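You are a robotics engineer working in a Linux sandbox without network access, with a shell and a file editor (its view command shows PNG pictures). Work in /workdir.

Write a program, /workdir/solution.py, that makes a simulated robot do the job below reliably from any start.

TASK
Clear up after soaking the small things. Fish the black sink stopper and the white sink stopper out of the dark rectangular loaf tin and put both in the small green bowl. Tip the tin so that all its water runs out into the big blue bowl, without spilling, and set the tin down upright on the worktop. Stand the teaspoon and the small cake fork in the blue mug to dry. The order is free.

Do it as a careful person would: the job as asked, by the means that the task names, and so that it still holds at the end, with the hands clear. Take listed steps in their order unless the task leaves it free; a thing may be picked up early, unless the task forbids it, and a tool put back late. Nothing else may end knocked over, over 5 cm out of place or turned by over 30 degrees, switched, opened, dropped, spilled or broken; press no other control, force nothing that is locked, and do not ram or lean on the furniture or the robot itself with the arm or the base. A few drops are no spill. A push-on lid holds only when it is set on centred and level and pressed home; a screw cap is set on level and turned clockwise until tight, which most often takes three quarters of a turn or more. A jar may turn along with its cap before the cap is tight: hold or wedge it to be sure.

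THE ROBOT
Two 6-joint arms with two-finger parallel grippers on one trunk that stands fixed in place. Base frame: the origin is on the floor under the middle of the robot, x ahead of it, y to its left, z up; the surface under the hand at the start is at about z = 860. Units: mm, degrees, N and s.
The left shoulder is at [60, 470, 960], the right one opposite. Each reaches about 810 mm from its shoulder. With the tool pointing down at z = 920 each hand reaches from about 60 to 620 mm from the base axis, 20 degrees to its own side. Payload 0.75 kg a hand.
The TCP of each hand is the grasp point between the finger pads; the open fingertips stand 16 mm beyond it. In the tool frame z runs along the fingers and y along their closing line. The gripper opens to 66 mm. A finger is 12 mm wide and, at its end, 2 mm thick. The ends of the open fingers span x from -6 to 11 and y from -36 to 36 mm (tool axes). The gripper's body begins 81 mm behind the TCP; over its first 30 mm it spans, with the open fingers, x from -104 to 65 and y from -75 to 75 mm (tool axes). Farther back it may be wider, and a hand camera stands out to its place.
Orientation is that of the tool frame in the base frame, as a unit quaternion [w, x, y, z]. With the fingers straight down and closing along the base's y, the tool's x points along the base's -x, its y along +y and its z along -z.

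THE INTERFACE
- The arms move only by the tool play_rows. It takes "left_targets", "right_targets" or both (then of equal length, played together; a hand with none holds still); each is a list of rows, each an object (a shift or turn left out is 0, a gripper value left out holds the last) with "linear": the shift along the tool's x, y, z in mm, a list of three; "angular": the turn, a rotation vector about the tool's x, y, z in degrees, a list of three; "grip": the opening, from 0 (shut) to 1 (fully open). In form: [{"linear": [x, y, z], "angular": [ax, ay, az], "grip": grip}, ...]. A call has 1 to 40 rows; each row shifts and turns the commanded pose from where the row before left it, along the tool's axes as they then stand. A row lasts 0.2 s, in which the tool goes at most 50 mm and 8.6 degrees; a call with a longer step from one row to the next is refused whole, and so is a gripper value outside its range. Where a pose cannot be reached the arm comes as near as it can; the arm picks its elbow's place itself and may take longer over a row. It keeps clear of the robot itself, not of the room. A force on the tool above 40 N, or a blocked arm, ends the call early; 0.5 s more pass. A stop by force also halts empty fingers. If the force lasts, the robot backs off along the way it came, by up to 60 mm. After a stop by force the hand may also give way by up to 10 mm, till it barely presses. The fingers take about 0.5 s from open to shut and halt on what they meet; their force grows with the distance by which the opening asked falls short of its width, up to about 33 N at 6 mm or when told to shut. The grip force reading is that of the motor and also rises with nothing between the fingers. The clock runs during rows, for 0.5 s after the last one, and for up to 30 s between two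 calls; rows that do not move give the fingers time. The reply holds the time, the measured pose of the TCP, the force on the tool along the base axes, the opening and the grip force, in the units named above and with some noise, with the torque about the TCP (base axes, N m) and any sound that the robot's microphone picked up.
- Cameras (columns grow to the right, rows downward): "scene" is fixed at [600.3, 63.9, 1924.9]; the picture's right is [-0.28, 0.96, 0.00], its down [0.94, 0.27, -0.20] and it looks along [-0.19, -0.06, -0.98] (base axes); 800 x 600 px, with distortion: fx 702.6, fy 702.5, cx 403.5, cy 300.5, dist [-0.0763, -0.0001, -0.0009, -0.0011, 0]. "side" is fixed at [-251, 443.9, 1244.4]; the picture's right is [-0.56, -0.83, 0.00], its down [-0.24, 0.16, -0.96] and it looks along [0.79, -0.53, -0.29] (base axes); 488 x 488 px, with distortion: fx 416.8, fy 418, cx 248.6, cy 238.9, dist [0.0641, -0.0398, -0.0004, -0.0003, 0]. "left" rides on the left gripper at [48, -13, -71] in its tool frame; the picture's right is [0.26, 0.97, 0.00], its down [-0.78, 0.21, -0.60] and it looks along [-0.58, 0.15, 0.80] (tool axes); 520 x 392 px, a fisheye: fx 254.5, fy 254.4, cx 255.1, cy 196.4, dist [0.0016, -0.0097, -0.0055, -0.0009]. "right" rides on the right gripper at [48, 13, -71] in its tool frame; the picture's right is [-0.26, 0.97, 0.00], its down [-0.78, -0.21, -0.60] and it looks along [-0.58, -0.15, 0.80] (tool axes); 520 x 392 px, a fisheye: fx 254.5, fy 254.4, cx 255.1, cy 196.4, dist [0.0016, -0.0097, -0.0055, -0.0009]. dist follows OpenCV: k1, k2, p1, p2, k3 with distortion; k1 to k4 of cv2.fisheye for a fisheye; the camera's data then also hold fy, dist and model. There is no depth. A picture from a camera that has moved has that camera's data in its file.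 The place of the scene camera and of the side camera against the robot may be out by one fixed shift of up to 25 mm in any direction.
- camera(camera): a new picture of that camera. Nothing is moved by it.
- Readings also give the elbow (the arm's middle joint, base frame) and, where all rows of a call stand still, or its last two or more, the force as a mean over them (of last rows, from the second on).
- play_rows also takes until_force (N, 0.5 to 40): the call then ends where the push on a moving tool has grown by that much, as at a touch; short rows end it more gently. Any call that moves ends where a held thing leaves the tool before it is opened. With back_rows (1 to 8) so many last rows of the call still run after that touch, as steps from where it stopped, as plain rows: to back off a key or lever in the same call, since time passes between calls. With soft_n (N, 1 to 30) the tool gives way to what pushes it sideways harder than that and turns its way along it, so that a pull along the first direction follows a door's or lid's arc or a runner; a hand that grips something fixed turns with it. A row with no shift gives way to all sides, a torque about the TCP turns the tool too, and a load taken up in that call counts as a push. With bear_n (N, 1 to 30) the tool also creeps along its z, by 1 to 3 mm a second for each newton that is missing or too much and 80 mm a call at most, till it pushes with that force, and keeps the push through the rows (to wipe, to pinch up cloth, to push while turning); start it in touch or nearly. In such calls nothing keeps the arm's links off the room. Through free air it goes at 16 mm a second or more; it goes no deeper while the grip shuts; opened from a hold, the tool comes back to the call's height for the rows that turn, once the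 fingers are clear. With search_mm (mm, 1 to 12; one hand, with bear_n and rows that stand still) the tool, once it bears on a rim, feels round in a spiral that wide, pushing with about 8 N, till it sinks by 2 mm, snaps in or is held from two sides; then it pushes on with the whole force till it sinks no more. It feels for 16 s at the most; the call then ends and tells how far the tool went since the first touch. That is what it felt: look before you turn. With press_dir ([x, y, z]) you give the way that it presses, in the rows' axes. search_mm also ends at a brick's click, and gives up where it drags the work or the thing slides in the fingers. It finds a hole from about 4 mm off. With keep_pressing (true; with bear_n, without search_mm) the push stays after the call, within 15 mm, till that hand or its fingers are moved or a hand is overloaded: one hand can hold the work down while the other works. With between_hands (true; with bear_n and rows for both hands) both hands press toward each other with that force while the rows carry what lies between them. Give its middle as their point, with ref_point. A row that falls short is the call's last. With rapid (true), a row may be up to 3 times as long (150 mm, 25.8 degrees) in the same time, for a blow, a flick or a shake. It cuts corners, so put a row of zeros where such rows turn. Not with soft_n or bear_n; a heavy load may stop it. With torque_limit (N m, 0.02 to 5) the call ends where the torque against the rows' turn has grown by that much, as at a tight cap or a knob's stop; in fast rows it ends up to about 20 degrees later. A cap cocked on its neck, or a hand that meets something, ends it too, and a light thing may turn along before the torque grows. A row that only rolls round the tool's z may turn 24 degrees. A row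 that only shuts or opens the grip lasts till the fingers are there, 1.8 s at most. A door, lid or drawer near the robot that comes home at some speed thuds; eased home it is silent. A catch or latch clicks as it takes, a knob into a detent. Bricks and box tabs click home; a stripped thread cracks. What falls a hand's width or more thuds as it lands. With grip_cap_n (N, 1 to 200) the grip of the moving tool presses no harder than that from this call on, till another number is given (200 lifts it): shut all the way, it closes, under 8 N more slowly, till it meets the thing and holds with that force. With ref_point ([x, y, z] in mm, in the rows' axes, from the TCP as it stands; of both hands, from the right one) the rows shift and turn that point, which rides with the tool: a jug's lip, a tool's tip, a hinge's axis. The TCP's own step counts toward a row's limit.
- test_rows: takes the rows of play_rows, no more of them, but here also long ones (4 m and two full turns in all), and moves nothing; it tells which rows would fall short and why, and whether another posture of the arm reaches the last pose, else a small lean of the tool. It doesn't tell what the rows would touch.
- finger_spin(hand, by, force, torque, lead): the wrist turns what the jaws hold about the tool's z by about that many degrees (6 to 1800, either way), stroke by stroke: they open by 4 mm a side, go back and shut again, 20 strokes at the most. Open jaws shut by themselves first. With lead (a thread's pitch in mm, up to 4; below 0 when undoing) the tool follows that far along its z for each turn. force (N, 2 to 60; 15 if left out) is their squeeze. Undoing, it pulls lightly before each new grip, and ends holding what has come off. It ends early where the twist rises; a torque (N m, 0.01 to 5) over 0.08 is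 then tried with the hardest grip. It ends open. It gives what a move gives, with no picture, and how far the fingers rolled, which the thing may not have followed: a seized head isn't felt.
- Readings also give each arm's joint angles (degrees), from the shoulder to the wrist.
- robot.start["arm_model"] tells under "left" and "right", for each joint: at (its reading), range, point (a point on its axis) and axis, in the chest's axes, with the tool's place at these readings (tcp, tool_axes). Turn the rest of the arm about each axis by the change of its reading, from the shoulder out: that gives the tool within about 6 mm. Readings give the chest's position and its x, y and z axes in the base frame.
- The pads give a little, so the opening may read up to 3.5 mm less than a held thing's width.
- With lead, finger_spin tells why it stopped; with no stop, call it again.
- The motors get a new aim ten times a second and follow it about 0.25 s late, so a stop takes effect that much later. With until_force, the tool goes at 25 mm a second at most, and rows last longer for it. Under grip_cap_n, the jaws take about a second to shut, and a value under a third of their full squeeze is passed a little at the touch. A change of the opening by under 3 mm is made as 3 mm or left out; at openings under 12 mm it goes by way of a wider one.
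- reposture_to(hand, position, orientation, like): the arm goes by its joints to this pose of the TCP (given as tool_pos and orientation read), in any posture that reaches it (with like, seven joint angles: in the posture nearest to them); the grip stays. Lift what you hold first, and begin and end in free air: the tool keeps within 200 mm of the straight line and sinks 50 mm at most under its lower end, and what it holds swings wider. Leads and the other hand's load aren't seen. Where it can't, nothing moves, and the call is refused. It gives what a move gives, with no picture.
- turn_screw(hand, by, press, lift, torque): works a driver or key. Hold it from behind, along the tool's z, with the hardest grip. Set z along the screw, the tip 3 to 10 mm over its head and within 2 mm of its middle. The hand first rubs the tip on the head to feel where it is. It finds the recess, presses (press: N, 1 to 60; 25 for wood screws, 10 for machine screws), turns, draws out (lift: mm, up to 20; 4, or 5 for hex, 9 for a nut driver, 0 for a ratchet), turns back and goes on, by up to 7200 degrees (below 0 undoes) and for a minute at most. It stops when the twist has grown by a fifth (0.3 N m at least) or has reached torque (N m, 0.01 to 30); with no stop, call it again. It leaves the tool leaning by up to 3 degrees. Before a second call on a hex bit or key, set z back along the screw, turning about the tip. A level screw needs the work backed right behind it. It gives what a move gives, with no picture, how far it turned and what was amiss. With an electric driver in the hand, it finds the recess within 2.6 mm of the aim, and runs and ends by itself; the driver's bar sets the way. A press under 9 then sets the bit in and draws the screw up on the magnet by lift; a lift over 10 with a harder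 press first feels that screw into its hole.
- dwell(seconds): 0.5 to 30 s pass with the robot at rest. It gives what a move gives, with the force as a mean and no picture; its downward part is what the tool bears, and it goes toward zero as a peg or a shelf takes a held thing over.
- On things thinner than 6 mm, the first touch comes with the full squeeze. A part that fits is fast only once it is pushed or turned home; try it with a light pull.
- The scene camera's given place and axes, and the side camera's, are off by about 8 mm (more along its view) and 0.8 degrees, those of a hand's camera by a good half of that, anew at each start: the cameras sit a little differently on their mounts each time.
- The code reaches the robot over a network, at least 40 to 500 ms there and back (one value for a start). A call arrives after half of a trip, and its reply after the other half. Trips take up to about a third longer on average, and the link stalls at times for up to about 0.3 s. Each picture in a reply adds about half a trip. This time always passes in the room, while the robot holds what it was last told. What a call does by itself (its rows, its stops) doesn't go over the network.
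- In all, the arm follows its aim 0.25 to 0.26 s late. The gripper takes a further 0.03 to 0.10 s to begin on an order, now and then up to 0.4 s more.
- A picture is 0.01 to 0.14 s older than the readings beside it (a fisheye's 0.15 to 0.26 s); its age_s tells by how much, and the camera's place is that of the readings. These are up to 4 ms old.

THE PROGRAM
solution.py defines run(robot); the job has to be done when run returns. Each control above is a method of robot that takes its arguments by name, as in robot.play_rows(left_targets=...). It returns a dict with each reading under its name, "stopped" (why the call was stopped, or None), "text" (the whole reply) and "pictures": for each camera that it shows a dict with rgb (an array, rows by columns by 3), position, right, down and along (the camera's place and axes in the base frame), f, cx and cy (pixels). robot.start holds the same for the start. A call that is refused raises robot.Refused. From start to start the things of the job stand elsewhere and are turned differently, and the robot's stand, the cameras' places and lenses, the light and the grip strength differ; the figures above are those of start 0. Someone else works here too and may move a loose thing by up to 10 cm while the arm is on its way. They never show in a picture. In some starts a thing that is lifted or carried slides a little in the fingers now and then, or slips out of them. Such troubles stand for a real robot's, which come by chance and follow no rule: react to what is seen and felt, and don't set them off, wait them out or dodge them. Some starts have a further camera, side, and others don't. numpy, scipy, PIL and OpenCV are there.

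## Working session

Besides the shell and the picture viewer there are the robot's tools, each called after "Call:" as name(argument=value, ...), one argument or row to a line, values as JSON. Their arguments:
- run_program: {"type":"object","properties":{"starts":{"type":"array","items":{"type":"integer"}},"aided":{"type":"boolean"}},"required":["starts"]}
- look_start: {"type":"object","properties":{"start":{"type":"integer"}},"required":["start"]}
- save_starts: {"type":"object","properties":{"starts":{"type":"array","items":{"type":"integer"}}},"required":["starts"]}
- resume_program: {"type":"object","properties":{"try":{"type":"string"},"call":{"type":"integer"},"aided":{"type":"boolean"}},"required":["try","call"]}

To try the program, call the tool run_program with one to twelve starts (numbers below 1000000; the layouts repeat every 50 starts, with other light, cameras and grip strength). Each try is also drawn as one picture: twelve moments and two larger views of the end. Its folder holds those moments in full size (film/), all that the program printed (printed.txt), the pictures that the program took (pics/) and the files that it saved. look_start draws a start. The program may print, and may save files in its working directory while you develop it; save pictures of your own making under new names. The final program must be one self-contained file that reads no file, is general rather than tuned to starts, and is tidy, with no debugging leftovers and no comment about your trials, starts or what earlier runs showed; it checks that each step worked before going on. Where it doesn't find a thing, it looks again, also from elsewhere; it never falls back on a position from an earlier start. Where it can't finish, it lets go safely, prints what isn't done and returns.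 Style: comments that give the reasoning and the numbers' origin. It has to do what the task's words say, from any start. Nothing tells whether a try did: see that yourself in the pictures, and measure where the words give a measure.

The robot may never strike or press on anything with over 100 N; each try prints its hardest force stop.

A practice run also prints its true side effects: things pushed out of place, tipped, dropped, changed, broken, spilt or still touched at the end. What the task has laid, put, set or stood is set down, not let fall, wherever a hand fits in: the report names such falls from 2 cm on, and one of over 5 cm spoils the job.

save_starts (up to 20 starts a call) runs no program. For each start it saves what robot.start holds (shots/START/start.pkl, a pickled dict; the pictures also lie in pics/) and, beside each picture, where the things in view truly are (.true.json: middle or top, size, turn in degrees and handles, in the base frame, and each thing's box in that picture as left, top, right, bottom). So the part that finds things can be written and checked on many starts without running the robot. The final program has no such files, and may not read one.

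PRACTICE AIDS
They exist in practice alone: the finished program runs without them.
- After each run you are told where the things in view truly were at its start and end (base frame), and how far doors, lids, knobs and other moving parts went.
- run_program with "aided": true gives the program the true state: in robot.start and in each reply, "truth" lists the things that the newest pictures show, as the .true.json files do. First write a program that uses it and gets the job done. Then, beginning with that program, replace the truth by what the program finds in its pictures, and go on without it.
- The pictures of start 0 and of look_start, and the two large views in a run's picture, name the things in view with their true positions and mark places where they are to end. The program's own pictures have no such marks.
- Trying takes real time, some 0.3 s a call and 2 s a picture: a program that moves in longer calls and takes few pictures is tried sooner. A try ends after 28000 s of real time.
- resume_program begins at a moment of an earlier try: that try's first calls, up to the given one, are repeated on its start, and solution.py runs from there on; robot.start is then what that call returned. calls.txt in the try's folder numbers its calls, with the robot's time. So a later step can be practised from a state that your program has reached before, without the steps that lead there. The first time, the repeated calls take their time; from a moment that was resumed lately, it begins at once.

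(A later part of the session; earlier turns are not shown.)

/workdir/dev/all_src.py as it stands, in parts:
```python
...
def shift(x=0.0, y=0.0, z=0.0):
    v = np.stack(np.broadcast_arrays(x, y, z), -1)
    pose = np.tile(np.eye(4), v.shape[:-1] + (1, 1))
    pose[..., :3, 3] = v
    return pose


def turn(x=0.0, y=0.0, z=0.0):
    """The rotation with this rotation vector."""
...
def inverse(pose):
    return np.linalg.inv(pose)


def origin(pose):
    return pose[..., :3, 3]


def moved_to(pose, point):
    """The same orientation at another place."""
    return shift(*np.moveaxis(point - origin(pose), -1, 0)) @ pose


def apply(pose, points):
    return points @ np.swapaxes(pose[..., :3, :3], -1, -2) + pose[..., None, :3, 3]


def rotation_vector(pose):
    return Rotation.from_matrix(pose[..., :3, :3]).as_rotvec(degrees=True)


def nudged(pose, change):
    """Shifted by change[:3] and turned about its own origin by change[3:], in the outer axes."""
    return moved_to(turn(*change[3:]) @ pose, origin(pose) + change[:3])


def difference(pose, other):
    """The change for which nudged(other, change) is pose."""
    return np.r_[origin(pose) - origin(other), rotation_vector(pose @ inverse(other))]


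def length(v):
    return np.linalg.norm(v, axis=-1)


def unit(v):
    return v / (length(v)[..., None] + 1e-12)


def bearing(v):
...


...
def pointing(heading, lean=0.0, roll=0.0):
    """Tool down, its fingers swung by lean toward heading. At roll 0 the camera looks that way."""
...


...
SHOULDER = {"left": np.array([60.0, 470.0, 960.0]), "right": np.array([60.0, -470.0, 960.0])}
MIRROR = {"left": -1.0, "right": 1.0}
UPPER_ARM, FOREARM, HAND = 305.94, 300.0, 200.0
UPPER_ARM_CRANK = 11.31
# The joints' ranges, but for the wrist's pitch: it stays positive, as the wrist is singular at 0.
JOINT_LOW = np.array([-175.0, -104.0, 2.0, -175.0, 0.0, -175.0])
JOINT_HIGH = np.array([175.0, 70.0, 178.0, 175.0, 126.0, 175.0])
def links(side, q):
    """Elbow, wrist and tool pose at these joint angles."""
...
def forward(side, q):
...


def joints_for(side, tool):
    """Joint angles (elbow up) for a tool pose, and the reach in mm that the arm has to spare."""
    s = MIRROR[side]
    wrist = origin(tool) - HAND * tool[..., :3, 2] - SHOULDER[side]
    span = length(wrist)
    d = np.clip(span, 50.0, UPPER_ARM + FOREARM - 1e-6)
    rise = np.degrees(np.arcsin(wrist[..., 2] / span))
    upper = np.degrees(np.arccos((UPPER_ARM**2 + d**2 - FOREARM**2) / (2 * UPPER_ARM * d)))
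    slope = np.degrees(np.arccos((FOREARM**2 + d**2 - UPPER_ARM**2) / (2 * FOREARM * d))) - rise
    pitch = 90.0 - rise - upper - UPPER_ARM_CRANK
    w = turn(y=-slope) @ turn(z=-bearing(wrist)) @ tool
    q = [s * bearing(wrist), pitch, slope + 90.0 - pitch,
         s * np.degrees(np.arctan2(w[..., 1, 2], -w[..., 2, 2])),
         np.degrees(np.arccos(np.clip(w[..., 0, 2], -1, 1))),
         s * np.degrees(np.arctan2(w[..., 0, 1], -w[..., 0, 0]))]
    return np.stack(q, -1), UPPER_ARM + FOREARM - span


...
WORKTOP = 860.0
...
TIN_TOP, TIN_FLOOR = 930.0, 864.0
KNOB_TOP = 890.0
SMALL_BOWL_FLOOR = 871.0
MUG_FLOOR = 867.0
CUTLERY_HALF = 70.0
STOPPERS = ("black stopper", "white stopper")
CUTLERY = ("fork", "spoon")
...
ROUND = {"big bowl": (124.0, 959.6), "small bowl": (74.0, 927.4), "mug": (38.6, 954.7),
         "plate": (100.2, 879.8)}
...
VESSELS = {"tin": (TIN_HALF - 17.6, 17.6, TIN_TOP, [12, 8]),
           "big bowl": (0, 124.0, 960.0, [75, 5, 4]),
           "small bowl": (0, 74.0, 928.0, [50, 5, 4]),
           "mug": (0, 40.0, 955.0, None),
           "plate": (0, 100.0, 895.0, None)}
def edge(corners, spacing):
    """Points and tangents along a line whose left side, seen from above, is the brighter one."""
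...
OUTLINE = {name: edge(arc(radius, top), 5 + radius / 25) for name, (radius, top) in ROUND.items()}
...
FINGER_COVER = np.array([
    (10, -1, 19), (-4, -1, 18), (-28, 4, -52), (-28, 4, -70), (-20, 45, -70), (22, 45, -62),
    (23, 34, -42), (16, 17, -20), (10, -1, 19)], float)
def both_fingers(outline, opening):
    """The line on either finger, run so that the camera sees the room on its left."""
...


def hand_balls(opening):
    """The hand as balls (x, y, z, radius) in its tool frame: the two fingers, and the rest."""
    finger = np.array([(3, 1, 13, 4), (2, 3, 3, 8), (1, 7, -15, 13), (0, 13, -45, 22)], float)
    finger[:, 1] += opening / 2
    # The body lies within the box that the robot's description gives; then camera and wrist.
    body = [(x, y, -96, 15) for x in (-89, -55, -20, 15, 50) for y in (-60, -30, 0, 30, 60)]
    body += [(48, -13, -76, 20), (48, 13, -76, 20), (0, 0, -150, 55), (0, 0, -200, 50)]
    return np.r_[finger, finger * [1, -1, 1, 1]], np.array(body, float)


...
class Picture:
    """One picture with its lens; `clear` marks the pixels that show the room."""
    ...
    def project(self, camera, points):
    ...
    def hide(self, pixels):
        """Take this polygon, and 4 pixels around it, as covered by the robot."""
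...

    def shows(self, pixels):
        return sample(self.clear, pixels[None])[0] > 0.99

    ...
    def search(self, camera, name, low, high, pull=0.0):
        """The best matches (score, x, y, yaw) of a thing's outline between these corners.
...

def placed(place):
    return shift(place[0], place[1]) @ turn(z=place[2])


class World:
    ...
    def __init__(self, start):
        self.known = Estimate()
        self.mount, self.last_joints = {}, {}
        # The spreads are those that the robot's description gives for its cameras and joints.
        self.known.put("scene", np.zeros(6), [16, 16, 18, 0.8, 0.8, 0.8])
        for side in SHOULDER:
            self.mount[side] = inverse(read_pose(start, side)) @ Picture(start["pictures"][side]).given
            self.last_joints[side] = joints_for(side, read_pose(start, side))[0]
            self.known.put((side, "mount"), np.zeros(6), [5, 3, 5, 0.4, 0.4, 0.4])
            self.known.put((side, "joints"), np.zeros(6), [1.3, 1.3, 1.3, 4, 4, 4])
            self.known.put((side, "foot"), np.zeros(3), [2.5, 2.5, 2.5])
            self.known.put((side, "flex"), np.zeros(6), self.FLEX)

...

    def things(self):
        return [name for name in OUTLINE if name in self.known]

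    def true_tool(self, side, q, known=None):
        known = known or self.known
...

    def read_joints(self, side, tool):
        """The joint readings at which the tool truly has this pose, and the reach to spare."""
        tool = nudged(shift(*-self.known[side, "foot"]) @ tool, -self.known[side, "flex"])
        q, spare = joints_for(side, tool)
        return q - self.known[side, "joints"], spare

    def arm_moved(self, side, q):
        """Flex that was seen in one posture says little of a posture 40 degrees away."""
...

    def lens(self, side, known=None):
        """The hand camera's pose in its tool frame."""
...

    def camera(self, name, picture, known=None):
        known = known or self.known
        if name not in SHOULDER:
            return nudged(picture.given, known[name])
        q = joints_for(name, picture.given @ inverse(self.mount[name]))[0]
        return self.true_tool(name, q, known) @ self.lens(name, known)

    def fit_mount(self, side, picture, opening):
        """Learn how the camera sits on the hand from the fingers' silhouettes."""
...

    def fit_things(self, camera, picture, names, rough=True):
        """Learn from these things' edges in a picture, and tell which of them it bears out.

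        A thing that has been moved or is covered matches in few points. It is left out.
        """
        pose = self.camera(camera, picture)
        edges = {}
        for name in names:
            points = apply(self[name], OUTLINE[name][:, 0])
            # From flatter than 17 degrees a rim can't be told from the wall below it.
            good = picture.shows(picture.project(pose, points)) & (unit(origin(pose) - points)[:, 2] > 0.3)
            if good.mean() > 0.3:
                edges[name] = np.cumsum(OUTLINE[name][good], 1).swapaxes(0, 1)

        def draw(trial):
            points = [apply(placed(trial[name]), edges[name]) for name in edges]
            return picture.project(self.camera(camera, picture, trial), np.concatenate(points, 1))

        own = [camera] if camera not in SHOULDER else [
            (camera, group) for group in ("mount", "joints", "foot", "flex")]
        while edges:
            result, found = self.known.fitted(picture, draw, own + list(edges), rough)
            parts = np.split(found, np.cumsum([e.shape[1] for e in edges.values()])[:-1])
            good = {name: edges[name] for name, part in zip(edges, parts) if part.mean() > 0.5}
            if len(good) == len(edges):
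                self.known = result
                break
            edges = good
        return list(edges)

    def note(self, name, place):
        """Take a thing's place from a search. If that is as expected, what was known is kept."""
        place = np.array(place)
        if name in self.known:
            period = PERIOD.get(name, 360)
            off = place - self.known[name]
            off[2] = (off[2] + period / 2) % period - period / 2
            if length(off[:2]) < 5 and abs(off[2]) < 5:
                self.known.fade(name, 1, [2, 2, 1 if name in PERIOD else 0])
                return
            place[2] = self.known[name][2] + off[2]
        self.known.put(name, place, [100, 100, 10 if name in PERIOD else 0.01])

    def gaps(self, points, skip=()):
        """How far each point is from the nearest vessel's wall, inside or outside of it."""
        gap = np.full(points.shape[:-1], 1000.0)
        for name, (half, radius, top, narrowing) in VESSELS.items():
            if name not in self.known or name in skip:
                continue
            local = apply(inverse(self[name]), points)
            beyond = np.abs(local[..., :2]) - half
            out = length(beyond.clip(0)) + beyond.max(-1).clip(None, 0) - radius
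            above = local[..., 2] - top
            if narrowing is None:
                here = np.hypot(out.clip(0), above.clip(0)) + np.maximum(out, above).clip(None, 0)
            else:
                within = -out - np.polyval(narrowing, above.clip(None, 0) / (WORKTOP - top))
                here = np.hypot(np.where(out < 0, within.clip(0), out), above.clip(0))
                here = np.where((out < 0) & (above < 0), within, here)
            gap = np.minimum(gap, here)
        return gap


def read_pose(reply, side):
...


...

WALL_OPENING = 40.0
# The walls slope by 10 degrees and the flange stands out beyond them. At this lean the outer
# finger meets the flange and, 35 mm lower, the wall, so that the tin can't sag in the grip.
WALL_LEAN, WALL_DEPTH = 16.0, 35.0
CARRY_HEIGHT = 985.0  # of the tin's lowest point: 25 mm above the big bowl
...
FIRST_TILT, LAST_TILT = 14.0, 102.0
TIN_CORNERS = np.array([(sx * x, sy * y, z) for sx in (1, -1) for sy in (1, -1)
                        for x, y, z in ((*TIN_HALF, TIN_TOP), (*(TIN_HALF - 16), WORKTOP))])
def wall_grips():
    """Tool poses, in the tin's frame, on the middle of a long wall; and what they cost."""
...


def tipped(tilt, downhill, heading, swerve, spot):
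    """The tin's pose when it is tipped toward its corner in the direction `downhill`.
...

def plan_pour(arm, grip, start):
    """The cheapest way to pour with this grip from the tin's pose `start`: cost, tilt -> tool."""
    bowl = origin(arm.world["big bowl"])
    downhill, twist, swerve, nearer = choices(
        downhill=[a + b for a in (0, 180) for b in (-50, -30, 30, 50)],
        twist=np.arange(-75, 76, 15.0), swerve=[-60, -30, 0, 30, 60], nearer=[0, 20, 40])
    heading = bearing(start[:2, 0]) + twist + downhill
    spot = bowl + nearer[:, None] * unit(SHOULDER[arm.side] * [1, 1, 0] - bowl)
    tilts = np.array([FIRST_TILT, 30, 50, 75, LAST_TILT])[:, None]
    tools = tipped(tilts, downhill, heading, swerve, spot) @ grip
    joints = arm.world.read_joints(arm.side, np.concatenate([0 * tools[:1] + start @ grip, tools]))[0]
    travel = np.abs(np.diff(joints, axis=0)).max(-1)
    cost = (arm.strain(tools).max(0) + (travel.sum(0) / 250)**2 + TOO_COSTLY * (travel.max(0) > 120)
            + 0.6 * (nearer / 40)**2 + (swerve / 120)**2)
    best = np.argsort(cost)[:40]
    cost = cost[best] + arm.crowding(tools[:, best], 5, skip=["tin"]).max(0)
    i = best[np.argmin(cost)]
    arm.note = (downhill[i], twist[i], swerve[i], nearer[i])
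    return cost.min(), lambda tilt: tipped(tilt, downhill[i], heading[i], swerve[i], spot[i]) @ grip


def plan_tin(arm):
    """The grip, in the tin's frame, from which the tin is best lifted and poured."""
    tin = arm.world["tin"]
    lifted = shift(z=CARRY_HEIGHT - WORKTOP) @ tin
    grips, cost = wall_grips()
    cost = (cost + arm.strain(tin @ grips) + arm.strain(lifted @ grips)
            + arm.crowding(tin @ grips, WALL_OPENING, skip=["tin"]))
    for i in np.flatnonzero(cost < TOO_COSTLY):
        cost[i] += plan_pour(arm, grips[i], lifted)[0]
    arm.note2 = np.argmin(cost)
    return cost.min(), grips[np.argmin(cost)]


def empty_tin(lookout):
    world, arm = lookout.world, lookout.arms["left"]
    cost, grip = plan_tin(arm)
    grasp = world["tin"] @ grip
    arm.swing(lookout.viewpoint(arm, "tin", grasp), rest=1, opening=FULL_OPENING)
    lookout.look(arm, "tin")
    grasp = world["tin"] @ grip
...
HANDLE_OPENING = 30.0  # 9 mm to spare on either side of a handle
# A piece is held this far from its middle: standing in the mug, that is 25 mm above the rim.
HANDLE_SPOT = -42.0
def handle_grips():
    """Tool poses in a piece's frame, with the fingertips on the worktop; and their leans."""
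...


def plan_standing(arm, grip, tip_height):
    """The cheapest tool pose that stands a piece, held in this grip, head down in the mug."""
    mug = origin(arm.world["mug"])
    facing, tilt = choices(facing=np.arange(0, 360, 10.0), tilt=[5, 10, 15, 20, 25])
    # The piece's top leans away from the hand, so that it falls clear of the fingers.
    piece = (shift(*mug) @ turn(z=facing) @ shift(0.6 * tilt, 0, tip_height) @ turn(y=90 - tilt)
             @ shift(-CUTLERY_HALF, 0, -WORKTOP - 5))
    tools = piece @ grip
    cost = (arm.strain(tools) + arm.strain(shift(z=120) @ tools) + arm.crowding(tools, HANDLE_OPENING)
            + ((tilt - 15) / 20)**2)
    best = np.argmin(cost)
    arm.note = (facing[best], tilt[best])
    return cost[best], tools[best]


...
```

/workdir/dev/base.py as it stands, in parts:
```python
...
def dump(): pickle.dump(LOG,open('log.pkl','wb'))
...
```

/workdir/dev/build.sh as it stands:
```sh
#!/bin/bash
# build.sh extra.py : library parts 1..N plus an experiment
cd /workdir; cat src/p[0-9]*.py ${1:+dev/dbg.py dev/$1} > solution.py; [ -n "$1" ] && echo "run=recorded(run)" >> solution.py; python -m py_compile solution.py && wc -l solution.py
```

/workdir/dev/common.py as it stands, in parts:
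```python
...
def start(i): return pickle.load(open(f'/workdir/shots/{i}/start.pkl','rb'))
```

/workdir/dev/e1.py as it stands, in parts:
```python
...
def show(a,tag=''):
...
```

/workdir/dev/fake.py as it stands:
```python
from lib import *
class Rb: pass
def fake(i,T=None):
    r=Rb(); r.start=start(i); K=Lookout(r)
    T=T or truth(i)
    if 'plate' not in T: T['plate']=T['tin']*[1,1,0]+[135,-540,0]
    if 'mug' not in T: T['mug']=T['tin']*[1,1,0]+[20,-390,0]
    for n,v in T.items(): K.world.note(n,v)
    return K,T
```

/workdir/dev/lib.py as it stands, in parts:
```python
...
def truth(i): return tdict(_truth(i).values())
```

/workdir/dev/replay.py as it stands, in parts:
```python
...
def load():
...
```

View /workdir/dev/z.png

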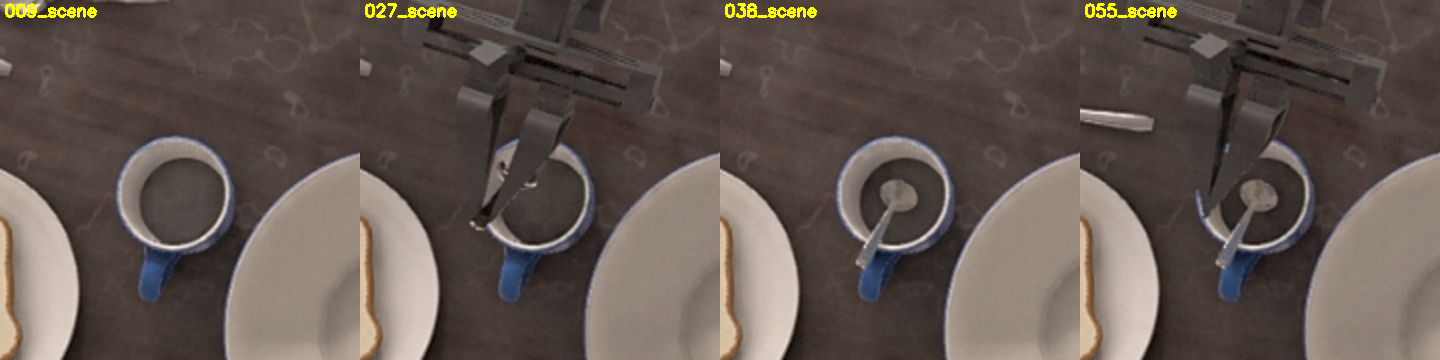

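```bash
cd /workdir; mkdir -p old; cp -r src old/src_a; cd src; for f in p?_*.py; do mv $f p0${f#p}; done; ls
python - <<'E'
import re
def sub(f,a,b):
    s=open(f).read(); assert s.count(a)==1,(f,a,s.count(a)); open(f,'w').write(s.replace(a,b))
f='p01_geometry.py'
sub(f,'''# The joints' ranges, but for the wrist's pitch: it stays positive, as the wrist is singular at 0.
JOINT_LOW = np.array([-175.0, -104.0, 2.0, -175.0, 0.0, -175.0])''','''# The joints' ranges, cut off short of where the elbow (at 11) and the wrist (at 0) are singular.
JOINT_LOW = np.array([-175.0, -104.0, 20.0, -175.0, 8.0, -175.0])''')
sub(f,'''"""Joint angles (elbow up) for a tool pose, and the reach in mm that the arm has to spare."""''','''"""Joint angles (elbow up) for a tool pose. For one out of reach the elbow is straight."""''')
sub(f,'''return np.stack(q, -1), UPPER_ARM + FOREARM - span''','''return np.stack(q, -1)''')
f='p04_world.py'
sub(f,'''        self.mount, self.last_joints = {}, {}
''','''        self.mount, self.last_joints = {}, {}
        self.lying = set()  # the things that stand or lie where they were last seen
''')
sub(f,'joints_for(side, read_pose(start, side))[0]','joints_for(side, read_pose(start, side))')
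sub(f,'''    def things(self):
        return [name for name in OUTLINE if name in self.known]

''','')
sub(f,'''has this pose, and the reach to spare."""''','''has this pose."""''')
sub(f,'''        q, spare = joints_for(side, tool)
        return q - self.known[side, "joints"], spare''','''        return joints_for(side, tool) - self.known[side, "joints"]''')
sub(f,'inverse(self.mount[name]))[0]','inverse(self.mount[name]))')
sub(f,'''    def fit_things(self, camera''','''    def in_view(self, camera, picture, name):
        """Which points of a thing's outline the picture should show."""
        eye, points = self.camera(camera, picture), apply(self[name], OUTLINE[name][:, 0])
        # From flatter than 17 degrees a rim can't be told from the wall below it.
        return picture.shows(picture.project(eye, points)) & (unit(origin(eye) - points)[:, 2] > 0.3)

    def fit_things(self, camera''')
sub(f,'''        pose = self.camera(camera, picture)
        edges = {}
        for name in names:
            points = apply(self[name], OUTLINE[name][:, 0])
            # From flatter than 17 degrees a rim can't be told from the wall below it.
            good = picture.shows(picture.project(pose, points)) & (unit(origin(pose) - points)[:, 2] > 0.3)
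            if good.mean() > 0.3:
''','''        edges = {}
        for name in sorted(names):
            good = self.in_view(camera, picture, name)
            if good.mean() > LEAST_VIEW:
''')
sub(f,'''def placed(place):''','''LEAST_VIEW = 0.3  # the share of an outline that has to be in view to tell anything


def placed(place):''')
sub(f,'''        place = np.array(place)
''','''        place = np.array(place)
        self.lying.add(name)
''')
sub(f,'if name not in self.known or name in skip','if name not in self.lying or name in skip')
sub('p02_shapes.py','''    """The hand as balls (x, y, z, radius) in its tool frame: the two fingers, and the rest."""''','''    """The hand as balls (x, y, z, radius) in its tool frame: either finger, and the rest."""''')
sub('p02_shapes.py','return np.r_[finger, finger * [1, -1, 1, 1]], np.array(body, float)','return finger, finger * [1, -1, 1, 1], np.array(body, float)')
sub('p03_vision.py','''    def shows(self''','''    def hide_balls(self, camera, balls):
        """Take the hull of these balls (x, y, z, radius) as covered."""
        around = np.r_[np.eye(3), -np.eye(3), unit(np.array(list(itertools.product([-1, 1], repeat=3))))]
        points = (balls[:, None, :3] + balls[:, None, 3:] * around).reshape(-1, 3)
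        self.hide(cv2.convexHull(self.project(camera, points).astype(np.float32)))

    def shows(self''')
E
cat > p05_arm.py <<'E'
# ---------------------------------------------------------------------------------------------
# Moving an arm. Poses are true poses in the room; the World turns them into the arm's own terms.
# ---------------------------------------------------------------------------------------------

FULL_OPENING = 66.0
CLEAR_HEIGHT = 1010.0  # above the vessels and above cutlery that stands in the mug
TOO_COSTLY = 100.0


class Setback(Exception):
    """A step did not work out; it may be tried again."""


def between(first, last, shares):
    change = difference(last, first)
    return np.array([nudged(first, change * share) for share in shares])


def shortage(margin, least, ample):
    """A cost: 0 for an ample margin, rising to 1 at the least one, and TOO_COSTLY below that."""
    return np.clip((ample - margin) / (ample - least), 0, None)**2 + TOO_COSTLY * (margin < least)


def choices(**values):
    """All combinations of these values, as one array for each."""
    return [a.ravel() for a in np.meshgrid(*values.values(), indexing="ij")]


def carried(pose, balls):
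    return np.c_[apply(pose, balls[:, :3]), balls[:, 3]]


class Arm:
    def __init__(self, robot, world, side):
        self.robot, self.world, self.side = robot, world, side
        self.read(robot.start)
        self.command = self.q  # the joint angles that the next row starts from
        self.trim = np.zeros(6)  # what is added to them to make up for sag and friction
        self.load = np.zeros((0, 4))  # what is held, as balls in the tool frame

    def read(self, reply):
        self.q = joints_for(self.side, read_pose(reply, self.side))
        self.opening = reply[self.side + "_grip_width"]
        self.world.arm_moved(self.side, self.q)

    @property
    def tool(self):
        return self.world.true_tool(self.side, self.q)

    def play(self, joints, opening=None, rest=0):
        """Run through these joint angles, one set a row, and then rest for some rows."""
        joints = [self.command, *joints]
        joints += joints[-1:] * rest
        poses = forward(self.side, np.array(joints))
        rows = [{"linear": origin(step).tolist(), "angular": rotation_vector(step).tolist()}
                for step in inverse(poses[:-1]) @ poses[1:]]
        if opening is not None:
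            rows[0]["grip"] = opening / FULL_OPENING
        for first in range(0, len(rows), 40):
            part = rows[first:first + 40]
            reply = self.robot.play_rows(**{self.side + "_targets": part})
            self.read(reply)
            self.command = joints[first + len(part)]
            if reply["stopped"]:  # the next row then starts from the measured pose
                self.command, self.trim = self.q, np.zeros(6)
                raise Setback(f"the {self.side} arm stopped: {reply['stopped']}")
            lag = difference(read_pose(reply, self.side), poses[first + len(part)])
            if length(lag[:3]) > 60 or length(lag[3:]) > 12:  # twice the sag under the full tin
                raise Setback(f"the {self.side} arm doesn't follow")

    def follow(self, joints, speed, spin, **options):
        """Run along finely spaced joint angles at up to speed mm/s and spin degrees/s."""
        joints = np.r_[[self.command], np.clip(joints + self.trim, JOINT_LOW, JOINT_HIGH)]
        poses = forward(self.side, joints)
        steps = inverse(poses[:-1]) @ poses[1:]
        spans = np.maximum(length(origin(steps)) / speed, length(rotation_vector(steps)) / spin)
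        times = np.r_[0, np.cumsum(spans + 1e-6)]
        # Rows last 0.2 s. The first and last three are shorter, for a soft start and stop.
        count = int(np.ceil(times[-1] / 0.2)) + 3
        pace = np.minimum(np.minimum(np.arange(count), np.arange(count)[::-1]) + 0.7, 3.7)
        moments = np.cumsum(pace) / pace.sum() * times[-1]
        self.play(np.stack([np.interp(moments, times, q) for q in joints.T], -1), **options)

    def lowest(self, poses):
        """The height of the lowest point of hand and load."""
        balls = np.concatenate([*hand_balls(self.opening), self.load])
        return (apply(poses, balls[:, :3])[..., 2] - balls[:, 3]).min(-1)

    def swing(self, pose, speed=200.0, spin=38.0, **options):
        """Go to a pose by turning each joint evenly, but without dipping down on the way."""
        self.trim = np.zeros(6)
        joints = np.linspace(self.command, self.world.read_joints(self.side, pose), 40)
        poses = self.world.true_tool(self.side, joints)
        lowest = self.lowest(poses)
        lift = (min(CLEAR_HEIGHT + 15, lowest[0], lowest[-1]) - lowest).clip(0)
        self.follow(self.world.read_joints(self.side, shift(z=lift) @ poses), speed, spin, **options)

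    def glide(self, poses, speed=100.0, spin=25.0, **options):
        """Go in straight lines through one pose or several."""
        poses = [self.world.true_tool(self.side, self.command - self.trim), *np.reshape(poses, (-1, 4, 4))]
        path = [between(a, b, np.linspace(0, 1, 13)) for a, b in zip(poses, poses[1:])]
        joints = self.world.read_joints(self.side, np.concatenate(path))
        if np.abs(np.diff(joints, axis=0)).max() > 45:
            raise Setback(f"the {self.side} arm can't go that way")
        self.follow(joints, speed, spin, **options)

    def retrim(self):
        """Aim beyond by as much as each joint now trails. That stays alike while it goes one way."""
        self.trim = np.clip(self.command - self.q, -6, 6)

    def rise(self):
        """Go straight up till hand and load are above everything."""
        for _ in range(3):  # on turning upward the joints trail the other way
            missing = CLEAR_HEIGHT - self.lowest(self.tool)
            if missing > 0:
                self.retrim()
                self.glide(shift(z=missing + 15) @ self.tool)

    def grip(self, opening):
        self.play([], opening=opening, rest=2)

    def strain(self, poses):
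        """What these poses cost: much near the end of a joint's range, and so of the reach."""
        q = self.world.read_joints(self.side, poses)
        return shortage(np.minimum(q - JOINT_LOW, JOINT_HIGH - q).min(-1), 3, 28)

    def crowding(self, poses, opening, skip=()):
        """What these poses cost for bringing the hand near the vessels or the worktop."""
        *fingers, body = hand_balls(opening)
        fingers = np.concatenate(fingers)
        near = self.world.gaps(apply(poses, fingers[:, :3]), skip) - fingers[:, 3]
        centres = apply(poses, body[:, :3])
        # Low clutter that isn't looked for stands up to 20 mm above the worktop.
        far = np.minimum(self.world.gaps(centres), centres[..., 2] - WORKTOP - 20) - body[:, 3]
        return shortage(near.min(-1), 0, 12) + shortage(far.min(-1), 0, 30)

    def parts(self):
        """The arm's links, hand and load as groups of balls in the room."""
        elbow, wrist, _ = links(self.side, self.q + self.world.known[self.side, "joints"])
        joints = np.c_[[SHOULDER[self.side], origin(elbow), origin(wrist)], [70, 60, 55]]
        return [joints[:2], joints[1:], *(carried(self.tool, balls) for balls in hand_balls(self.opening))]


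E
cat > p06_looking.py <<'E'
# ---------------------------------------------------------------------------------------------
# Finding things, and bringing a hand to them
# ---------------------------------------------------------------------------------------------

REACHED = ((250.0, -620.0), (780.0, 620.0))  # the corners of the worktop that the hands can reach
# An outline scores about 0.95 on its own thing, and up to 0.8 on others.
GOOD_MATCH, SURE_MATCH = 0.8, 0.9


class Lookout:
    def __init__(self, robot):
        self.robot = robot
        self.world = World(robot.start)
        self.arms = {side: Arm(robot, self.world, side) for side in SHOULDER}
        self.done = set()  # the things that have been dealt with

    def calibrate(self, arm):
        """Hold the fingers up before the bright wall, to see where the camera sits on the hand."""
        for heading, lean in ((10, 65), (25, 75), (-10, 55), (0, 85)):
            arm.swing(shift(*SHOULDER[arm.side]) @ turn(z=heading) @ shift(320, 0, 250)
                      @ pointing(0, lean), rest=1, opening=FULL_OPENING)
            picture = Picture(self.robot.camera(camera=arm.side)["pictures"][arm.side])
            if self.world.fit_mount(arm.side, picture, arm.opening) > 0.9:
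                return

    def park(self, arm):
        """Out to the arm's own side, in front of the worktop and out of the scene camera's way."""
        heading = -25 * MIRROR[arm.side]
        pose = shift(*SHOULDER[arm.side]) @ turn(z=heading) @ shift(210, 0, 190) @ pointing(0)
        if length(origin(pose) - origin(arm.tool)) > 50:
            arm.rise()
            arm.swing(pose, opening=FULL_OPENING)

    def picture(self, camera, loads=True):
        """A new picture, with the robot and what it holds marked as covered."""
        picture = Picture(self.robot.camera(camera=camera)["pictures"][camera])
        eye = self.world.camera(camera, picture)
        for side, arm in self.arms.items():
            if side == camera:
                for line in both_fingers(FINGER_COVER, arm.opening):
                    picture.hide(picture.project(self.world.lens(side), edge(line, 6)[:, 0]))
            elif camera == "scene":
                for balls in arm.parts():
                    picture.hide_balls(eye, balls)
            if loads and len(arm.load) and camera in (side, "scene"):
                picture.hide_balls(eye, carried(arm.tool, arm.load))
        return picture

    def survey(self, camera="scene", names=tuple(OUTLINE)):
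        """Search a picture all over for these things, and tell which of them it shows."""
        world, picture = self.world, self.picture(camera)
        if camera in SHOULDER:
            world.fit_things(camera, picture, world.lying - set(names))
        eye, seen = world.camera(camera, picture), []
        for group in [[name] for name in VESSELS] + [STOPPERS, CUTLERY]:
            # Each thing may be at any of its matches or, at a fixed score, out of sight.
            group, options = [name for name in group if name in names], []
            for name in group:
                matches = picture.search(eye, name, *REACHED)
                options.append([(SURE_MATCH if name in self.done else GOOD_MATCH,),
                                *(match for match in matches if self.plausible(name, match[1:3]))])
            apart = [pick for pick in itertools.product(*options)
                     if sum(map(len, pick)) < 8 or length(pick[0][1:3] - pick[1][1:3]) > 20]
            for name, match in zip(group, max(apart, key=lambda pick: sum(m[0] for m in pick))):
                if len(match) > 1:
                    world.note(name, match[1:])
                    seen.append(name)
        world.fit_things(camera, picture, seen, rough=False)
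        return seen

    def plausible(self, name, spot):
        """Loose things don't lie on a vessel's rim, nor are they sought where they belong."""
        if name in VESSELS:
            return True
        home = "small bowl" if name in STOPPERS else "mug"
        if home in self.world.lying and length(spot - origin(self.world[home])[:2]) < ROUND[home][0]:
            return False
        return self.world.gaps(np.r_[spot, KNOB_TOP][None])[0] > 5

    def look(self, arm, name):
        """See to a thing's place, by the hand's camera or the scene's. Tell how far it is off."""
        world, missed = self.world, False
        for camera in (arm.side, "scene"):
            picture = self.picture(camera)
            world.fit_things(camera, picture, world.lying - {name})
            if world.in_view(camera, picture, name).mean() <= LEAST_VIEW:
                continue
            known = copy.deepcopy(world.known)
            before = known[name]
            matches = picture.search(world.camera(camera, picture), name, before[:2] - 40,
                                     before[:2] + 40, pull=0.001)
            # A thing that is half covered matches badly, but its edges can still bear out its place.
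            world.note(name, matches[0, 1:] if len(matches) and matches[0, 0] > 0.7 else before)
            if world.fit_things(camera, picture, [name], rough=False):
                off = world.known[name] - before
                return length(off[:2]) + abs(off[2])
            world.known, missed = known, True
        if missed:
            raise Setback(f"the {name} isn't where it was")
        return 0.0

    def viewpoint(self, arm, name, grasp):
        """A pose like `grasp`, well above the vessels, from which the camera sees all of a thing."""
        thing = apply(self.world[name], OUTLINE[name][:, 0])
        ahead, aside, back, tip = choices(ahead=np.arange(-90, 91, 30), aside=[-40, 0, 40],
                                          back=[140, 180, 220], tip=[-30, -15, 0, 15, 30])
        poses = moved_to(grasp, thing.mean(0)) @ turn(y=tip) @ shift(ahead, aside, -back)
        x, y, z = np.moveaxis(apply(inverse(poses @ self.world.lens(arm.side)), thing), -1, 0)
        # The camera's view is clear from 42 to 12 degrees above its axis, and between the fingers.
        up, sideways = np.degrees(np.arctan2(-y, z)), np.degrees(np.arctan2(np.abs(x), z))
        hidden = (up > 40) | (sideways > 40) | ((up < 14) & (sideways > 14)) | (up < -20)
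        cost = (arm.strain(poses) + 6 * hidden.mean(-1) + (tip / 60)**2
                + (length(origin(poses) - origin(grasp) - [0, 0, 150]) / 150)**2
                + TOO_COSTLY * (arm.lowest(poses) < CLEAR_HEIGHT))
        return poses[np.argmin(cost)]

    def size_up(self, arm, name, plan):
        """Look at a thing from close by till it is where the plan took it to be. Give the grip."""
        for _ in range(3):
            grip = plan()
            arm.swing(self.viewpoint(arm, name, self.world[name] @ grip), rest=1, opening=FULL_OPENING)
            if self.look(arm, name) < 15:
                return grip
        raise Setback(f"the {name} doesn't stay in place")

    def close_in(self, arm, name, poses, opening=None):
        """Go through these poses, given in a thing's frame, and see at each that it has stayed."""
        for pose in poses:
            arm.glide(self.world[name] @ pose, speed=70, rest=1, opening=opening)
            if self.look(arm, name) > 8:
                raise Setback(f"the {name} has moved")
            arm.retrim()

    def take_hold(self, arm, name, widths, balls):
        """Shut the fingers on a thing, and make sure by their opening that it is between them."""
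        opening = arm.opening
        arm.grip(0)
        if not widths[0] <= arm.opening <= widths[1]:
            arm.grip(opening)
            raise Setback(f"the fingers didn't get hold of the {name}")
        arm.load = carried(inverse(arm.tool) @ self.world[name], balls)
        self.world.lying.discard(name)

    def let_go(self, arm, opening):
        arm.grip(opening)
        arm.load = arm.load[:0]


def cheapest(cost, options, what):
    if cost.min() >= TOO_COSTLY:
        raise Setback(f"there is no way to {what}")
    return options[np.argmin(cost)]


def outline_balls(name, radius):
    return np.c_[OUTLINE[name][:, 0], np.full(len(OUTLINE[name]), radius)]


E
cat > p07_stoppers.py <<'E'
# ---------------------------------------------------------------------------------------------
# The stoppers
# ---------------------------------------------------------------------------------------------

KNOB_OPENING = 40.0  # 12 mm to spare on either side of a knob
KNOB_WIDTHS = (9.0, 19.0)


def stopper_releases(arm, grip, way):
    """Tool poses, in the small bowl's frame, that set a held stopper down; and what they cost."""
    bowl = arm.world["small bowl"]
    heading = np.arange(0, 360, 15.0)
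    # The two lie side by side, 22 mm off the middle, where the floor has risen by some 5 mm.
    poses = (turn(z=bearing(origin(bowl) - SHOULDER[arm.side]))
             @ shift(0, 22 * way, SMALL_BOWL_FLOOR + 6 - TIN_FLOOR) @ turn(z=heading) @ grip)
    tools = bowl @ poses
    twist = arm.world.read_joints(arm.side, tools)[:, 5]
    return poses, (arm.strain(tools) + arm.strain(shift(z=150) @ tools) + arm.crowding(tools, 30)
                   + (twist / 150)**2)


def plan_stopper(arm, name, way):
    """The grip, in the stopper's frame, that takes it by its knob."""
    stopper = arm.world[name]
    lean, swerve = choices(lean=np.arange(0, 31, 5.0), swerve=np.arange(-90, 91, 15.0))
    # The fingertips lie 3 mm off the tool's axis. They stay 4 mm above the disc.
    grips = (shift(z=KNOB_TOP - 10) @ pointing(bearing(origin(stopper) - SHOULDER[arm.side]) + swerve, lean)
             @ shift(-3, 0, -10))
    tools = stopper @ grips
    cost = (arm.strain(tools) + arm.strain(shift(z=150) @ tools) + arm.crowding(tools, KNOB_OPENING)
            + (lean / 40)**2 + (swerve / 150)**2)
    for value in np.unique(lean):
        cost[lean == value] += stopper_releases(arm, grips[lean == value][0], way)[1].min()
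    return cheapest(cost, grips, f"take the {name}")


def move_stopper(lookout, name):
    world, arm = lookout.world, lookout.arms["left"]
    way = 1 if name == STOPPERS[0] else -1
    grip = lookout.size_up(arm, name, lambda: plan_stopper(arm, name, way))
    lookout.close_in(arm, name, shift(z=[90, 45, 14, 0]) @ grip, KNOB_OPENING)
    lookout.take_hold(arm, name, KNOB_WIDTHS, outline_balls(name, 5))
    arm.rise()
    poses, cost = stopper_releases(arm, grip, way)
    release = cheapest(cost, poses, "reach into the small bowl")
    arm.swing(shift(z=150) @ world["small bowl"] @ release, rest=1)
    lookout.look(arm, "small bowl")
    lookout.close_in(arm, "small bowl", shift(z=[70, 15, 0]) @ release)
    lookout.let_go(arm, 30)
    lookout.done.add(name)
    arm.rise()


E
python - <<'E'
s=open('p08_tin.py').read()
s=s[:s.index('def plan_pour')]
s=s.replace('16.0, 35.0','14.0, 50.0').replace('35 mm lower','50 mm lower').replace('WALL_OPENING = 40.0','WALL_OPENING = 44.0\nWALL_WIDTHS = (1.5, 9.0)')
s+='''def plan_pour(arm, grip, start):
    """The cheapest way to pour with this grip from the tin's pose `start`: cost, tilt -> tool."""
    bowl = origin(arm.world["big bowl"])
    downhill, twist, swerve, nearer = choices(
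        downhill=[a + b for a in (0, 180) for b in (-50, -30, 30, 50)],
        twist=np.arange(-75, 76, 15.0), swerve=[-60, -30, 0, 30, 60], nearer=[0, 20, 40])
    heading = bearing(start[:2, 0]) + twist + downhill
    spot = bowl + nearer[:, None] * unit(SHOULDER[arm.side] * [1, 1, 0] - bowl)
    tilts = np.array([FIRST_TILT, 30, 50, 75, LAST_TILT])[:, None]
    tools = tipped(tilts, downhill, heading, swerve, spot) @ grip
    joints = arm.world.read_joints(arm.side, np.concatenate([0 * tools[:1] + start @ grip, tools]))
    travel = np.abs(np.diff(joints, axis=0)).max(-1)
    # The arm is aimed up to 30 mm higher to make up for its sag, so that has to be in reach, too.
    cost = (np.maximum(arm.strain(tools), arm.strain(shift(z=30) @ tools)).max(0)
            + (travel.sum(0) / 250)**2 + TOO_COSTLY * (travel.max(0) > 120)
            + 0.6 * (nearer / 40)**2 + (swerve / 120)**2)
    best = np.argsort(cost)[:40]
    cost = cost[best] + arm.crowding(tools[:, best], 5, skip=["tin"]).max(0)
    i = best[np.argmin(cost)]
    arm.note = (downhill[i], twist[i], swerve[i], nearer[i])
    return cost.min(), lambda tilt: tipped(tilt, downhill[i], heading[i], swerve[i], spot[i]) @ grip


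def plan_tin(arm):
    """The grip, in the tin's frame, from which the tin is best lifted and poured."""
    tin = arm.world["tin"]
    lifted = shift(z=CARRY_HEIGHT - WORKTOP) @ tin
    grips, cost = wall_grips()
    cost = (cost + arm.strain(tin @ grips) + arm.strain(lifted @ grips)
            + arm.crowding(tin @ grips, WALL_OPENING, skip=["tin"]))
    for i in np.flatnonzero(cost < TOO_COSTLY):
        cost[i] += plan_pour(arm, grips[i], lifted)[0]
    arm.note2 = np.argmin(cost), cost.min().round(1)
    return cheapest(cost, grips, "pour from the tin")


def free_place(arm, place, grip):
    """A place for the tin near this one, with room to the other vessels."""
    x, y = choices(x=np.arange(-60, 61, 6.0), y=np.arange(-120, 121, 6.0))
    places = shift(x, y) @ place
    room = arm.world.gaps(apply(places, OUTLINE["tin"][:, 0])).min(-1)
    cost = shortage(room, 5, 35) + arm.strain(places @ grip) + (np.hypot(x, y) / 60)**2
    return cheapest(cost, places, "set the tin down")


def empty_tin(lookout):
    world, arm = lookout.world, lookout.arms["left"]
    grip = lookout.size_up(arm, "tin", lambda: plan_tin(arm))
    lookout.close_in(arm, "tin", grip @ shift(z=[-110, -70, -40, -14, 0]), WALL_OPENING)
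    lookout.take_hold(arm, "tin", WALL_WIDTHS, np.c_[TIN_CORNERS, np.zeros(8)])
    place = free_place(arm, world["tin"], grip)
    arm.trim = np.zeros(6)
    arm.glide([shift(z=30) @ world["tin"] @ grip, shift(z=80) @ place @ grip], speed=50)
    lifted = shift(z=CARRY_HEIGHT - WORKTOP) @ place
    arm.retrim()
    arm.glide(lifted @ grip, speed=50, rest=1)
    lookout.look(arm, "big bowl")

    cost, pour = plan_pour(arm, grip, lifted)
    arm.retrim()
    arm.glide(pour(FIRST_TILT), speed=60, spin=12, rest=1)
    for first, last, spin in ((FIRST_TILT, 26, 6), (26, 40, 5), (40, 58, 6), (58, 80, 10), (80, LAST_TILT, 14)):
        if lookout.look(arm, "big bowl") > 15:
            raise Setback("the big bowl has moved")
        arm.retrim()
        arm.glide(pour(np.linspace(first, last, 4)[1:]), speed=60, spin=spin)
    arm.play([], rest=15)
    for first, last in ((LAST_TILT, 70), (70, FIRST_TILT)):
        arm.glide(shift(z=20) @ pour(np.linspace(first, last, 5)[1:]))
        arm.retrim()
    arm.glide(shift(z=15) @ lifted @ grip, rest=1)
    lookout.look(arm, "big bowl")

    place = free_place(arm, place, grip)
    for height in (90, 45, 18, -6):
        arm.retrim()
        arm.glide(shift(z=height) @ place @ grip, speed=25 + height / 2)
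    lookout.let_go(arm, WALL_OPENING)
    lookout.done.add("tin")
    world.note("tin", [*origin(place)[:2], bearing(place[:2, 0])])
    arm.glide(arm.tool @ shift(z=-80))
    arm.rise()


'''
open('p08_tin.py','w').write(s)
s=open('p09_cutlery.py').read()
s=s[:s.index('def plan_standing')].replace('# A piece is held','HANDLE_WIDTHS = (1.0, 15.0)\n# A piece is held')
s+='''def cutlery_releases(arm, grip, second):
    """Tool poses, in the mug's frame, that stand a held piece in it head down; and their costs."""
    mug = arm.world["mug"]
    facing, tilt = choices(facing=np.arange(0, 360, 10.0), tilt=[5, 10, 15, 20, 25])
    # The piece's top leans away from the hand, so that it falls clear of the fingers. The second
    # piece's tip goes in beside the first one's head, on the hand's side.
    tip = shift(14, 0, MUG_FLOOR + 13) if second else shift(3, 0, MUG_FLOOR + 7)
    poses = turn(z=facing) @ tip @ turn(y=90 - tilt) @ shift(-CUTLERY_HALF, 0, -WORKTOP - 5) @ grip
    tools = mug @ poses
    return poses, (arm.strain(tools) + arm.strain(shift(z=140) @ tools)
                   + arm.crowding(tools, HANDLE_OPENING) + ((tilt - 15) / 20)**2)


def plan_cutlery(arm, name, second):
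    """The grip, in a piece's frame, from which it is best lifted and stood in the mug."""
    grips, lean = handle_grips()
    tools = arm.world[name] @ grips
    cost = (arm.strain(tools) + arm.strain(shift(z=160) @ tools) + arm.crowding(tools, HANDLE_OPENING)
            + (lean / 50)**2)
    for i in np.flatnonzero(cost < TOO_COSTLY):
        cost[i] += cutlery_releases(arm, grips[i], second)[1].min()
    return cheapest(cost, grips, f"take the {name}")


def stand_cutlery(lookout, name):
    world, arm = lookout.world, lookout.arms["right"]
    second = bool(lookout.done & set(CUTLERY))
    grip = lookout.size_up(arm, name, lambda: plan_cutlery(arm, name, second))
    lookout.close_in(arm, name, shift(z=[90, 45, 14, -7]) @ grip, HANDLE_OPENING)
    lookout.take_hold(arm, name, HANDLE_WIDTHS, outline_balls(name, 3))
    arm.rise()
    poses, cost = cutlery_releases(arm, grip, second)
    release = cheapest(cost, poses, "reach the mug")
    arm.swing(shift(z=140) @ world["mug"] @ release, rest=1)
    lookout.look(arm, "mug")
    lookout.close_in(arm, "mug", shift(z=[100, 35, 0]) @ release)
    lookout.let_go(arm, HANDLE_OPENING)
    lookout.done.add(name)
    arm.glide(arm.tool @ shift(z=-35))
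    arm.rise()


'''
open('p09_cutlery.py','w').write(s)
E
cat > p10_main.py <<'E'
# ---------------------------------------------------------------------------------------------
# The job
# ---------------------------------------------------------------------------------------------


def run(robot):
    lookout = Lookout(robot)
    for arm in lookout.arms.values():
        lookout.calibrate(arm)
        lookout.park(arm)
    chores = [(name, move_stopper) for name in STOPPERS] + [("tin", lambda k, _: empty_tin(k))] + [
        (name, stand_cutlery) for name in CUTLERY]
    for name, chore in chores:
        for attempt in range(3):
            seen = lookout.survey()
            try:
                if name not in seen:
                    raise Setback(f"the {name} isn't seen")
                chore(lookout, name)
            except Setback as setback:
                print(name, setback)
            for arm in lookout.arms.values():
                if len(arm.load) and arm.opening > 1:
                    print("still holding")
                    return
                arm.load = arm.load[:0]
                lookout.park(arm)
            if name in lookout.done:
                break
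    print("at the end:", lookout.survey())
E
cd ../dev; sed -i 's/p\[0-9\]\*/p[0-9]*/' build.sh; cat > dbg.py <<'E'
np.set_printoptions(precision=1, suppress=True, linewidth=200)
import pickle as _pickle, sys as _sys
class Recorder:
    def __init__(s,robot): s.robot=robot; s.start=robot.start; s.Refused=robot.Refused; s.log=[('start',{},robot.start)]; s.meta=[None]
    def __getattr__(s,name):
        def call(**kw):
            r=getattr(s.robot,name)(**kw); s.log.append((name,kw,r))
            f=_sys._getframe(1); st=[]; arm=None
            while f and f.f_code.co_name!='recorded_run':
                st.append('%s:%d'%(f.f_code.co_name,f.f_lineno)); f=f.f_back
            s.meta.append(st[::-1])
            return r
        return call
def recorded(fn):
    def recorded_run(robot):
        if type(robot).__name__=='Replay': return fn(robot)
        r=Recorder(robot)
        try: return fn(r)
        finally:
            _pickle.dump(r.log,open('rec.pkl','wb')); _pickle.dump(r.meta,open('meta.pkl','wb'))
    return recorded_run
E
echo > none.py; cat t7.py; df -h /workdir | tail -1; du -sh ../runs; cd ..; dev/build.sh none.py
```

```text
p01_geometry.py
p02_shapes.py
p03_vision.py
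p04_world.py
p05_arm.py
p06_looking.py
p07_stoppers.py
p08_tin.py
p09_cutlery.py
from fake import *
import time
K,T=fake(0); W=K.world; a=K.arms['left']
for x in (480,530,580):
  for y in (180,280,380):
    W.note('tin',[x,y,0]); W.note('big bowl',[x+65,y-210,0]); W.note('small bowl',[x-165,y-200,0]); W.note('mug',[x+20,y-390,0]); t0=time.time()
    c,g=plan_tin(a); c2,f=plan_pour(a,g,shift(z=125)@W['tin'])
    q,sp=W.read_joints('left',f(np.array([14,30,50,75,102.])))
    print(x,y,'%.2f %.2f'%(c,c2),a.note2,np.array(a.note),'spare',sp.round(),q[0].round(),q[-1].round(),'%.1fs'%(time.time()-t0))
/dev/vda        252G  2.4G   79G   3% /
822M	../runs
1162 solution.py
```

```bash
cd /workdir/dev; cat > t7.py <<'E'
from fake import *
import time
K,T=fake(0); W=K.world; a=K.arms['left']
for x in (480,530,580):
  for y in (180,280,380):
    W.note('tin',[x,y,0]); W.note('big bowl',[x+65,y-210,0]); W.note('small bowl',[x-165,y-200,0]); W.note('mug',[x+20,y-390,0]); t0=time.time()
    try: g=plan_tin(a)
    except Setback as e: print(x,y,e); continue
    c2,f=plan_pour(a,g,shift(z=125)@W['tin'])
    q=W.read_joints('left',f(np.array([14,30,50,75,102.])))
    print(x,y,'%.2f'%(c2),a.note2,np.array(a.note),'elbow',q[:,2].round(),q[0].round(),q[-1].round(),'%.1fs'%(time.time()-t0))
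E
python t7.py
```

```text
480 180 0.87 (np.int64(8), np.float64(1.2)) [ 50. -15.   0.  40.] elbow [56. 54. 55. 57. 57.] [  50.   29.   56.   18.   78. -143.] [  29.   48.   57.  102.  101. -147.] 0.3s
480 280 0.89 (np.int64(2), np.float64(1.0)) [50.  0.  0.  0.] elbow [48. 52. 58. 65. 67.] [42. 34. 48. 24. 87. 44.] [ 24.  47.  67. 109. 104.  23.] 0.2s
480 380 0.37 (np.int64(2), np.float64(0.4)) [30.  0. 30.  0.] elbow [71. 65. 64. 72. 82.] [33. 19. 71. 24. 89. 34.] [ 14.  35.  82. 106. 101.  39.] 0.2s
530 180 0.91 (np.int64(9), np.float64(2.1)) [ 50. -15.   0.  40.] elbow [57. 54. 52. 50. 47.] [  49.   29.   57.   11.   68. -141.] [  26.   50.   47.   95.   93. -140.] 0.2s
530 280 1.16 (np.int64(3), np.float64(1.6)) [30.  0. 30. 40.] elbow [60. 51. 49. 59. 72.] [42. 25. 60. 15. 80. 45.] [ 21.  36.  72. 100.  84.  46.] 0.1s
530 380 0.61 (np.int64(2), np.float64(0.7)) [30. 15. 30.  0.] elbow [52. 48. 53. 66. 80.] [33. 31. 52. 23. 89. 51.] [ 15.  36.  80. 112.  87.  35.] 0.1s
580 180 there is no way to pour from the tin
580 280 there is no way to pour from the tin
580 380 1.14 (np.int64(3), np.float64(1.6)) [30. 15. 30. 40.] elbow [62. 55. 56. 67. 81.] [34. 24. 62. 13. 78. 52.] [ 12.  31.  81. 103.  79.  41.] 0.0s
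```

```bash
cd /workdir/dev; cat > t9.py <<'E'
from fake import *
print(sorted(set(tuple(int(v) for v in truth(i)['tin'][:2]) for i in range(40) if 'tin' in truth(i))))
K,T=fake(0); W=K.world; a=K.arms['left']
for x,y in ((580,180),(580,280)):
    W.note('tin',[x,y,0]); W.note('big bowl',[x+65,y-210,0]); W.note('small bowl',[x-165,y-200,0]); W.note('mug',[x+20,y-390,0])
    tin=W['tin']; lifted=shift(z=125)@tin; grips,c=wall_grips()
    print(x,y); print(a.strain(tin@grips),a.strain(lifted@grips),a.crowding(tin@grips,44,skip=['tin']),np.array([plan_pour(a,g,lifted)[0] for g in grips]),sep='\n')
    print(W.read_joints('left',lifted@grips)[:,2].round())
E
python t9.py
```

```text
[(480, 180), (480, 330), (480, 380), (530, 280), (530, 330), (530, 380), (580, 280), (580, 380)]
580 180
[102.2 102.2   0.    0.    0.  102.2 102.2   0.4   0.3   0.1   0.2 102.2 102.2 102.2 102.2   0.3 102.2 102.2 102.2 102.2]
[102.2 102.2 102.2   0.    0.  102.2 102.2 102.2   0.2   0.1 102.2 102.2 102.2 102.2 102.3 102.2 102.2 102.2 102.2 102.3]
[  0.8   0.    0.1   0.4 101.2 101.2   0.4   0.1   0.    0.8 102.1 203.9 206.8 209.6 215.5 202.8 204.9 106.8 216.3 215.8]
[102.3 102.3 102.3 102.4 102.4 102.3 102.3 102.3 102.4 102.4 102.3 102.3 102.3 102.3 102.3 102.3 102.3 102.3 102.3 102.3]
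[11. 11. 11. 49. 68. 11. 11. 11. 52. 70. 11. 11. 11. 11. 11. 11. 11. 11. 11. 11.]
580 280
[102.2   0.2   0.    0.    0.  102.2   1.  101.1 101.2 101.1   0.    0.  102.2 102.2 102.2   0.    0.  102.2 102.2 102.2]
[102.2 102.2   0.1   0.    0.  102.2 102.2   0.7   0.8   0.7   0.  102.2 102.2 102.2 102.5   0.  102.2 102.2 102.2 102.4]
[  0.8   0.    0.1   0.4 101.2 101.2   0.4   0.1   0.    0.8 102.1 203.9 206.8 209.6 215.5 202.8 204.9 106.8 216.3 215.8]
[102.3 102.3 102.4 102.5   1.  102.3 102.3 102.4   1.    0.4 102.4 102.3 102.3 102.3 102.3   1.  102.3 102.3 102.3 102.3]
[11. 11. 38. 62. 78. 11. 11. 42. 64. 80. 52. 11. 11. 11. 11. 49. 11. 11. 11. 11.]
```

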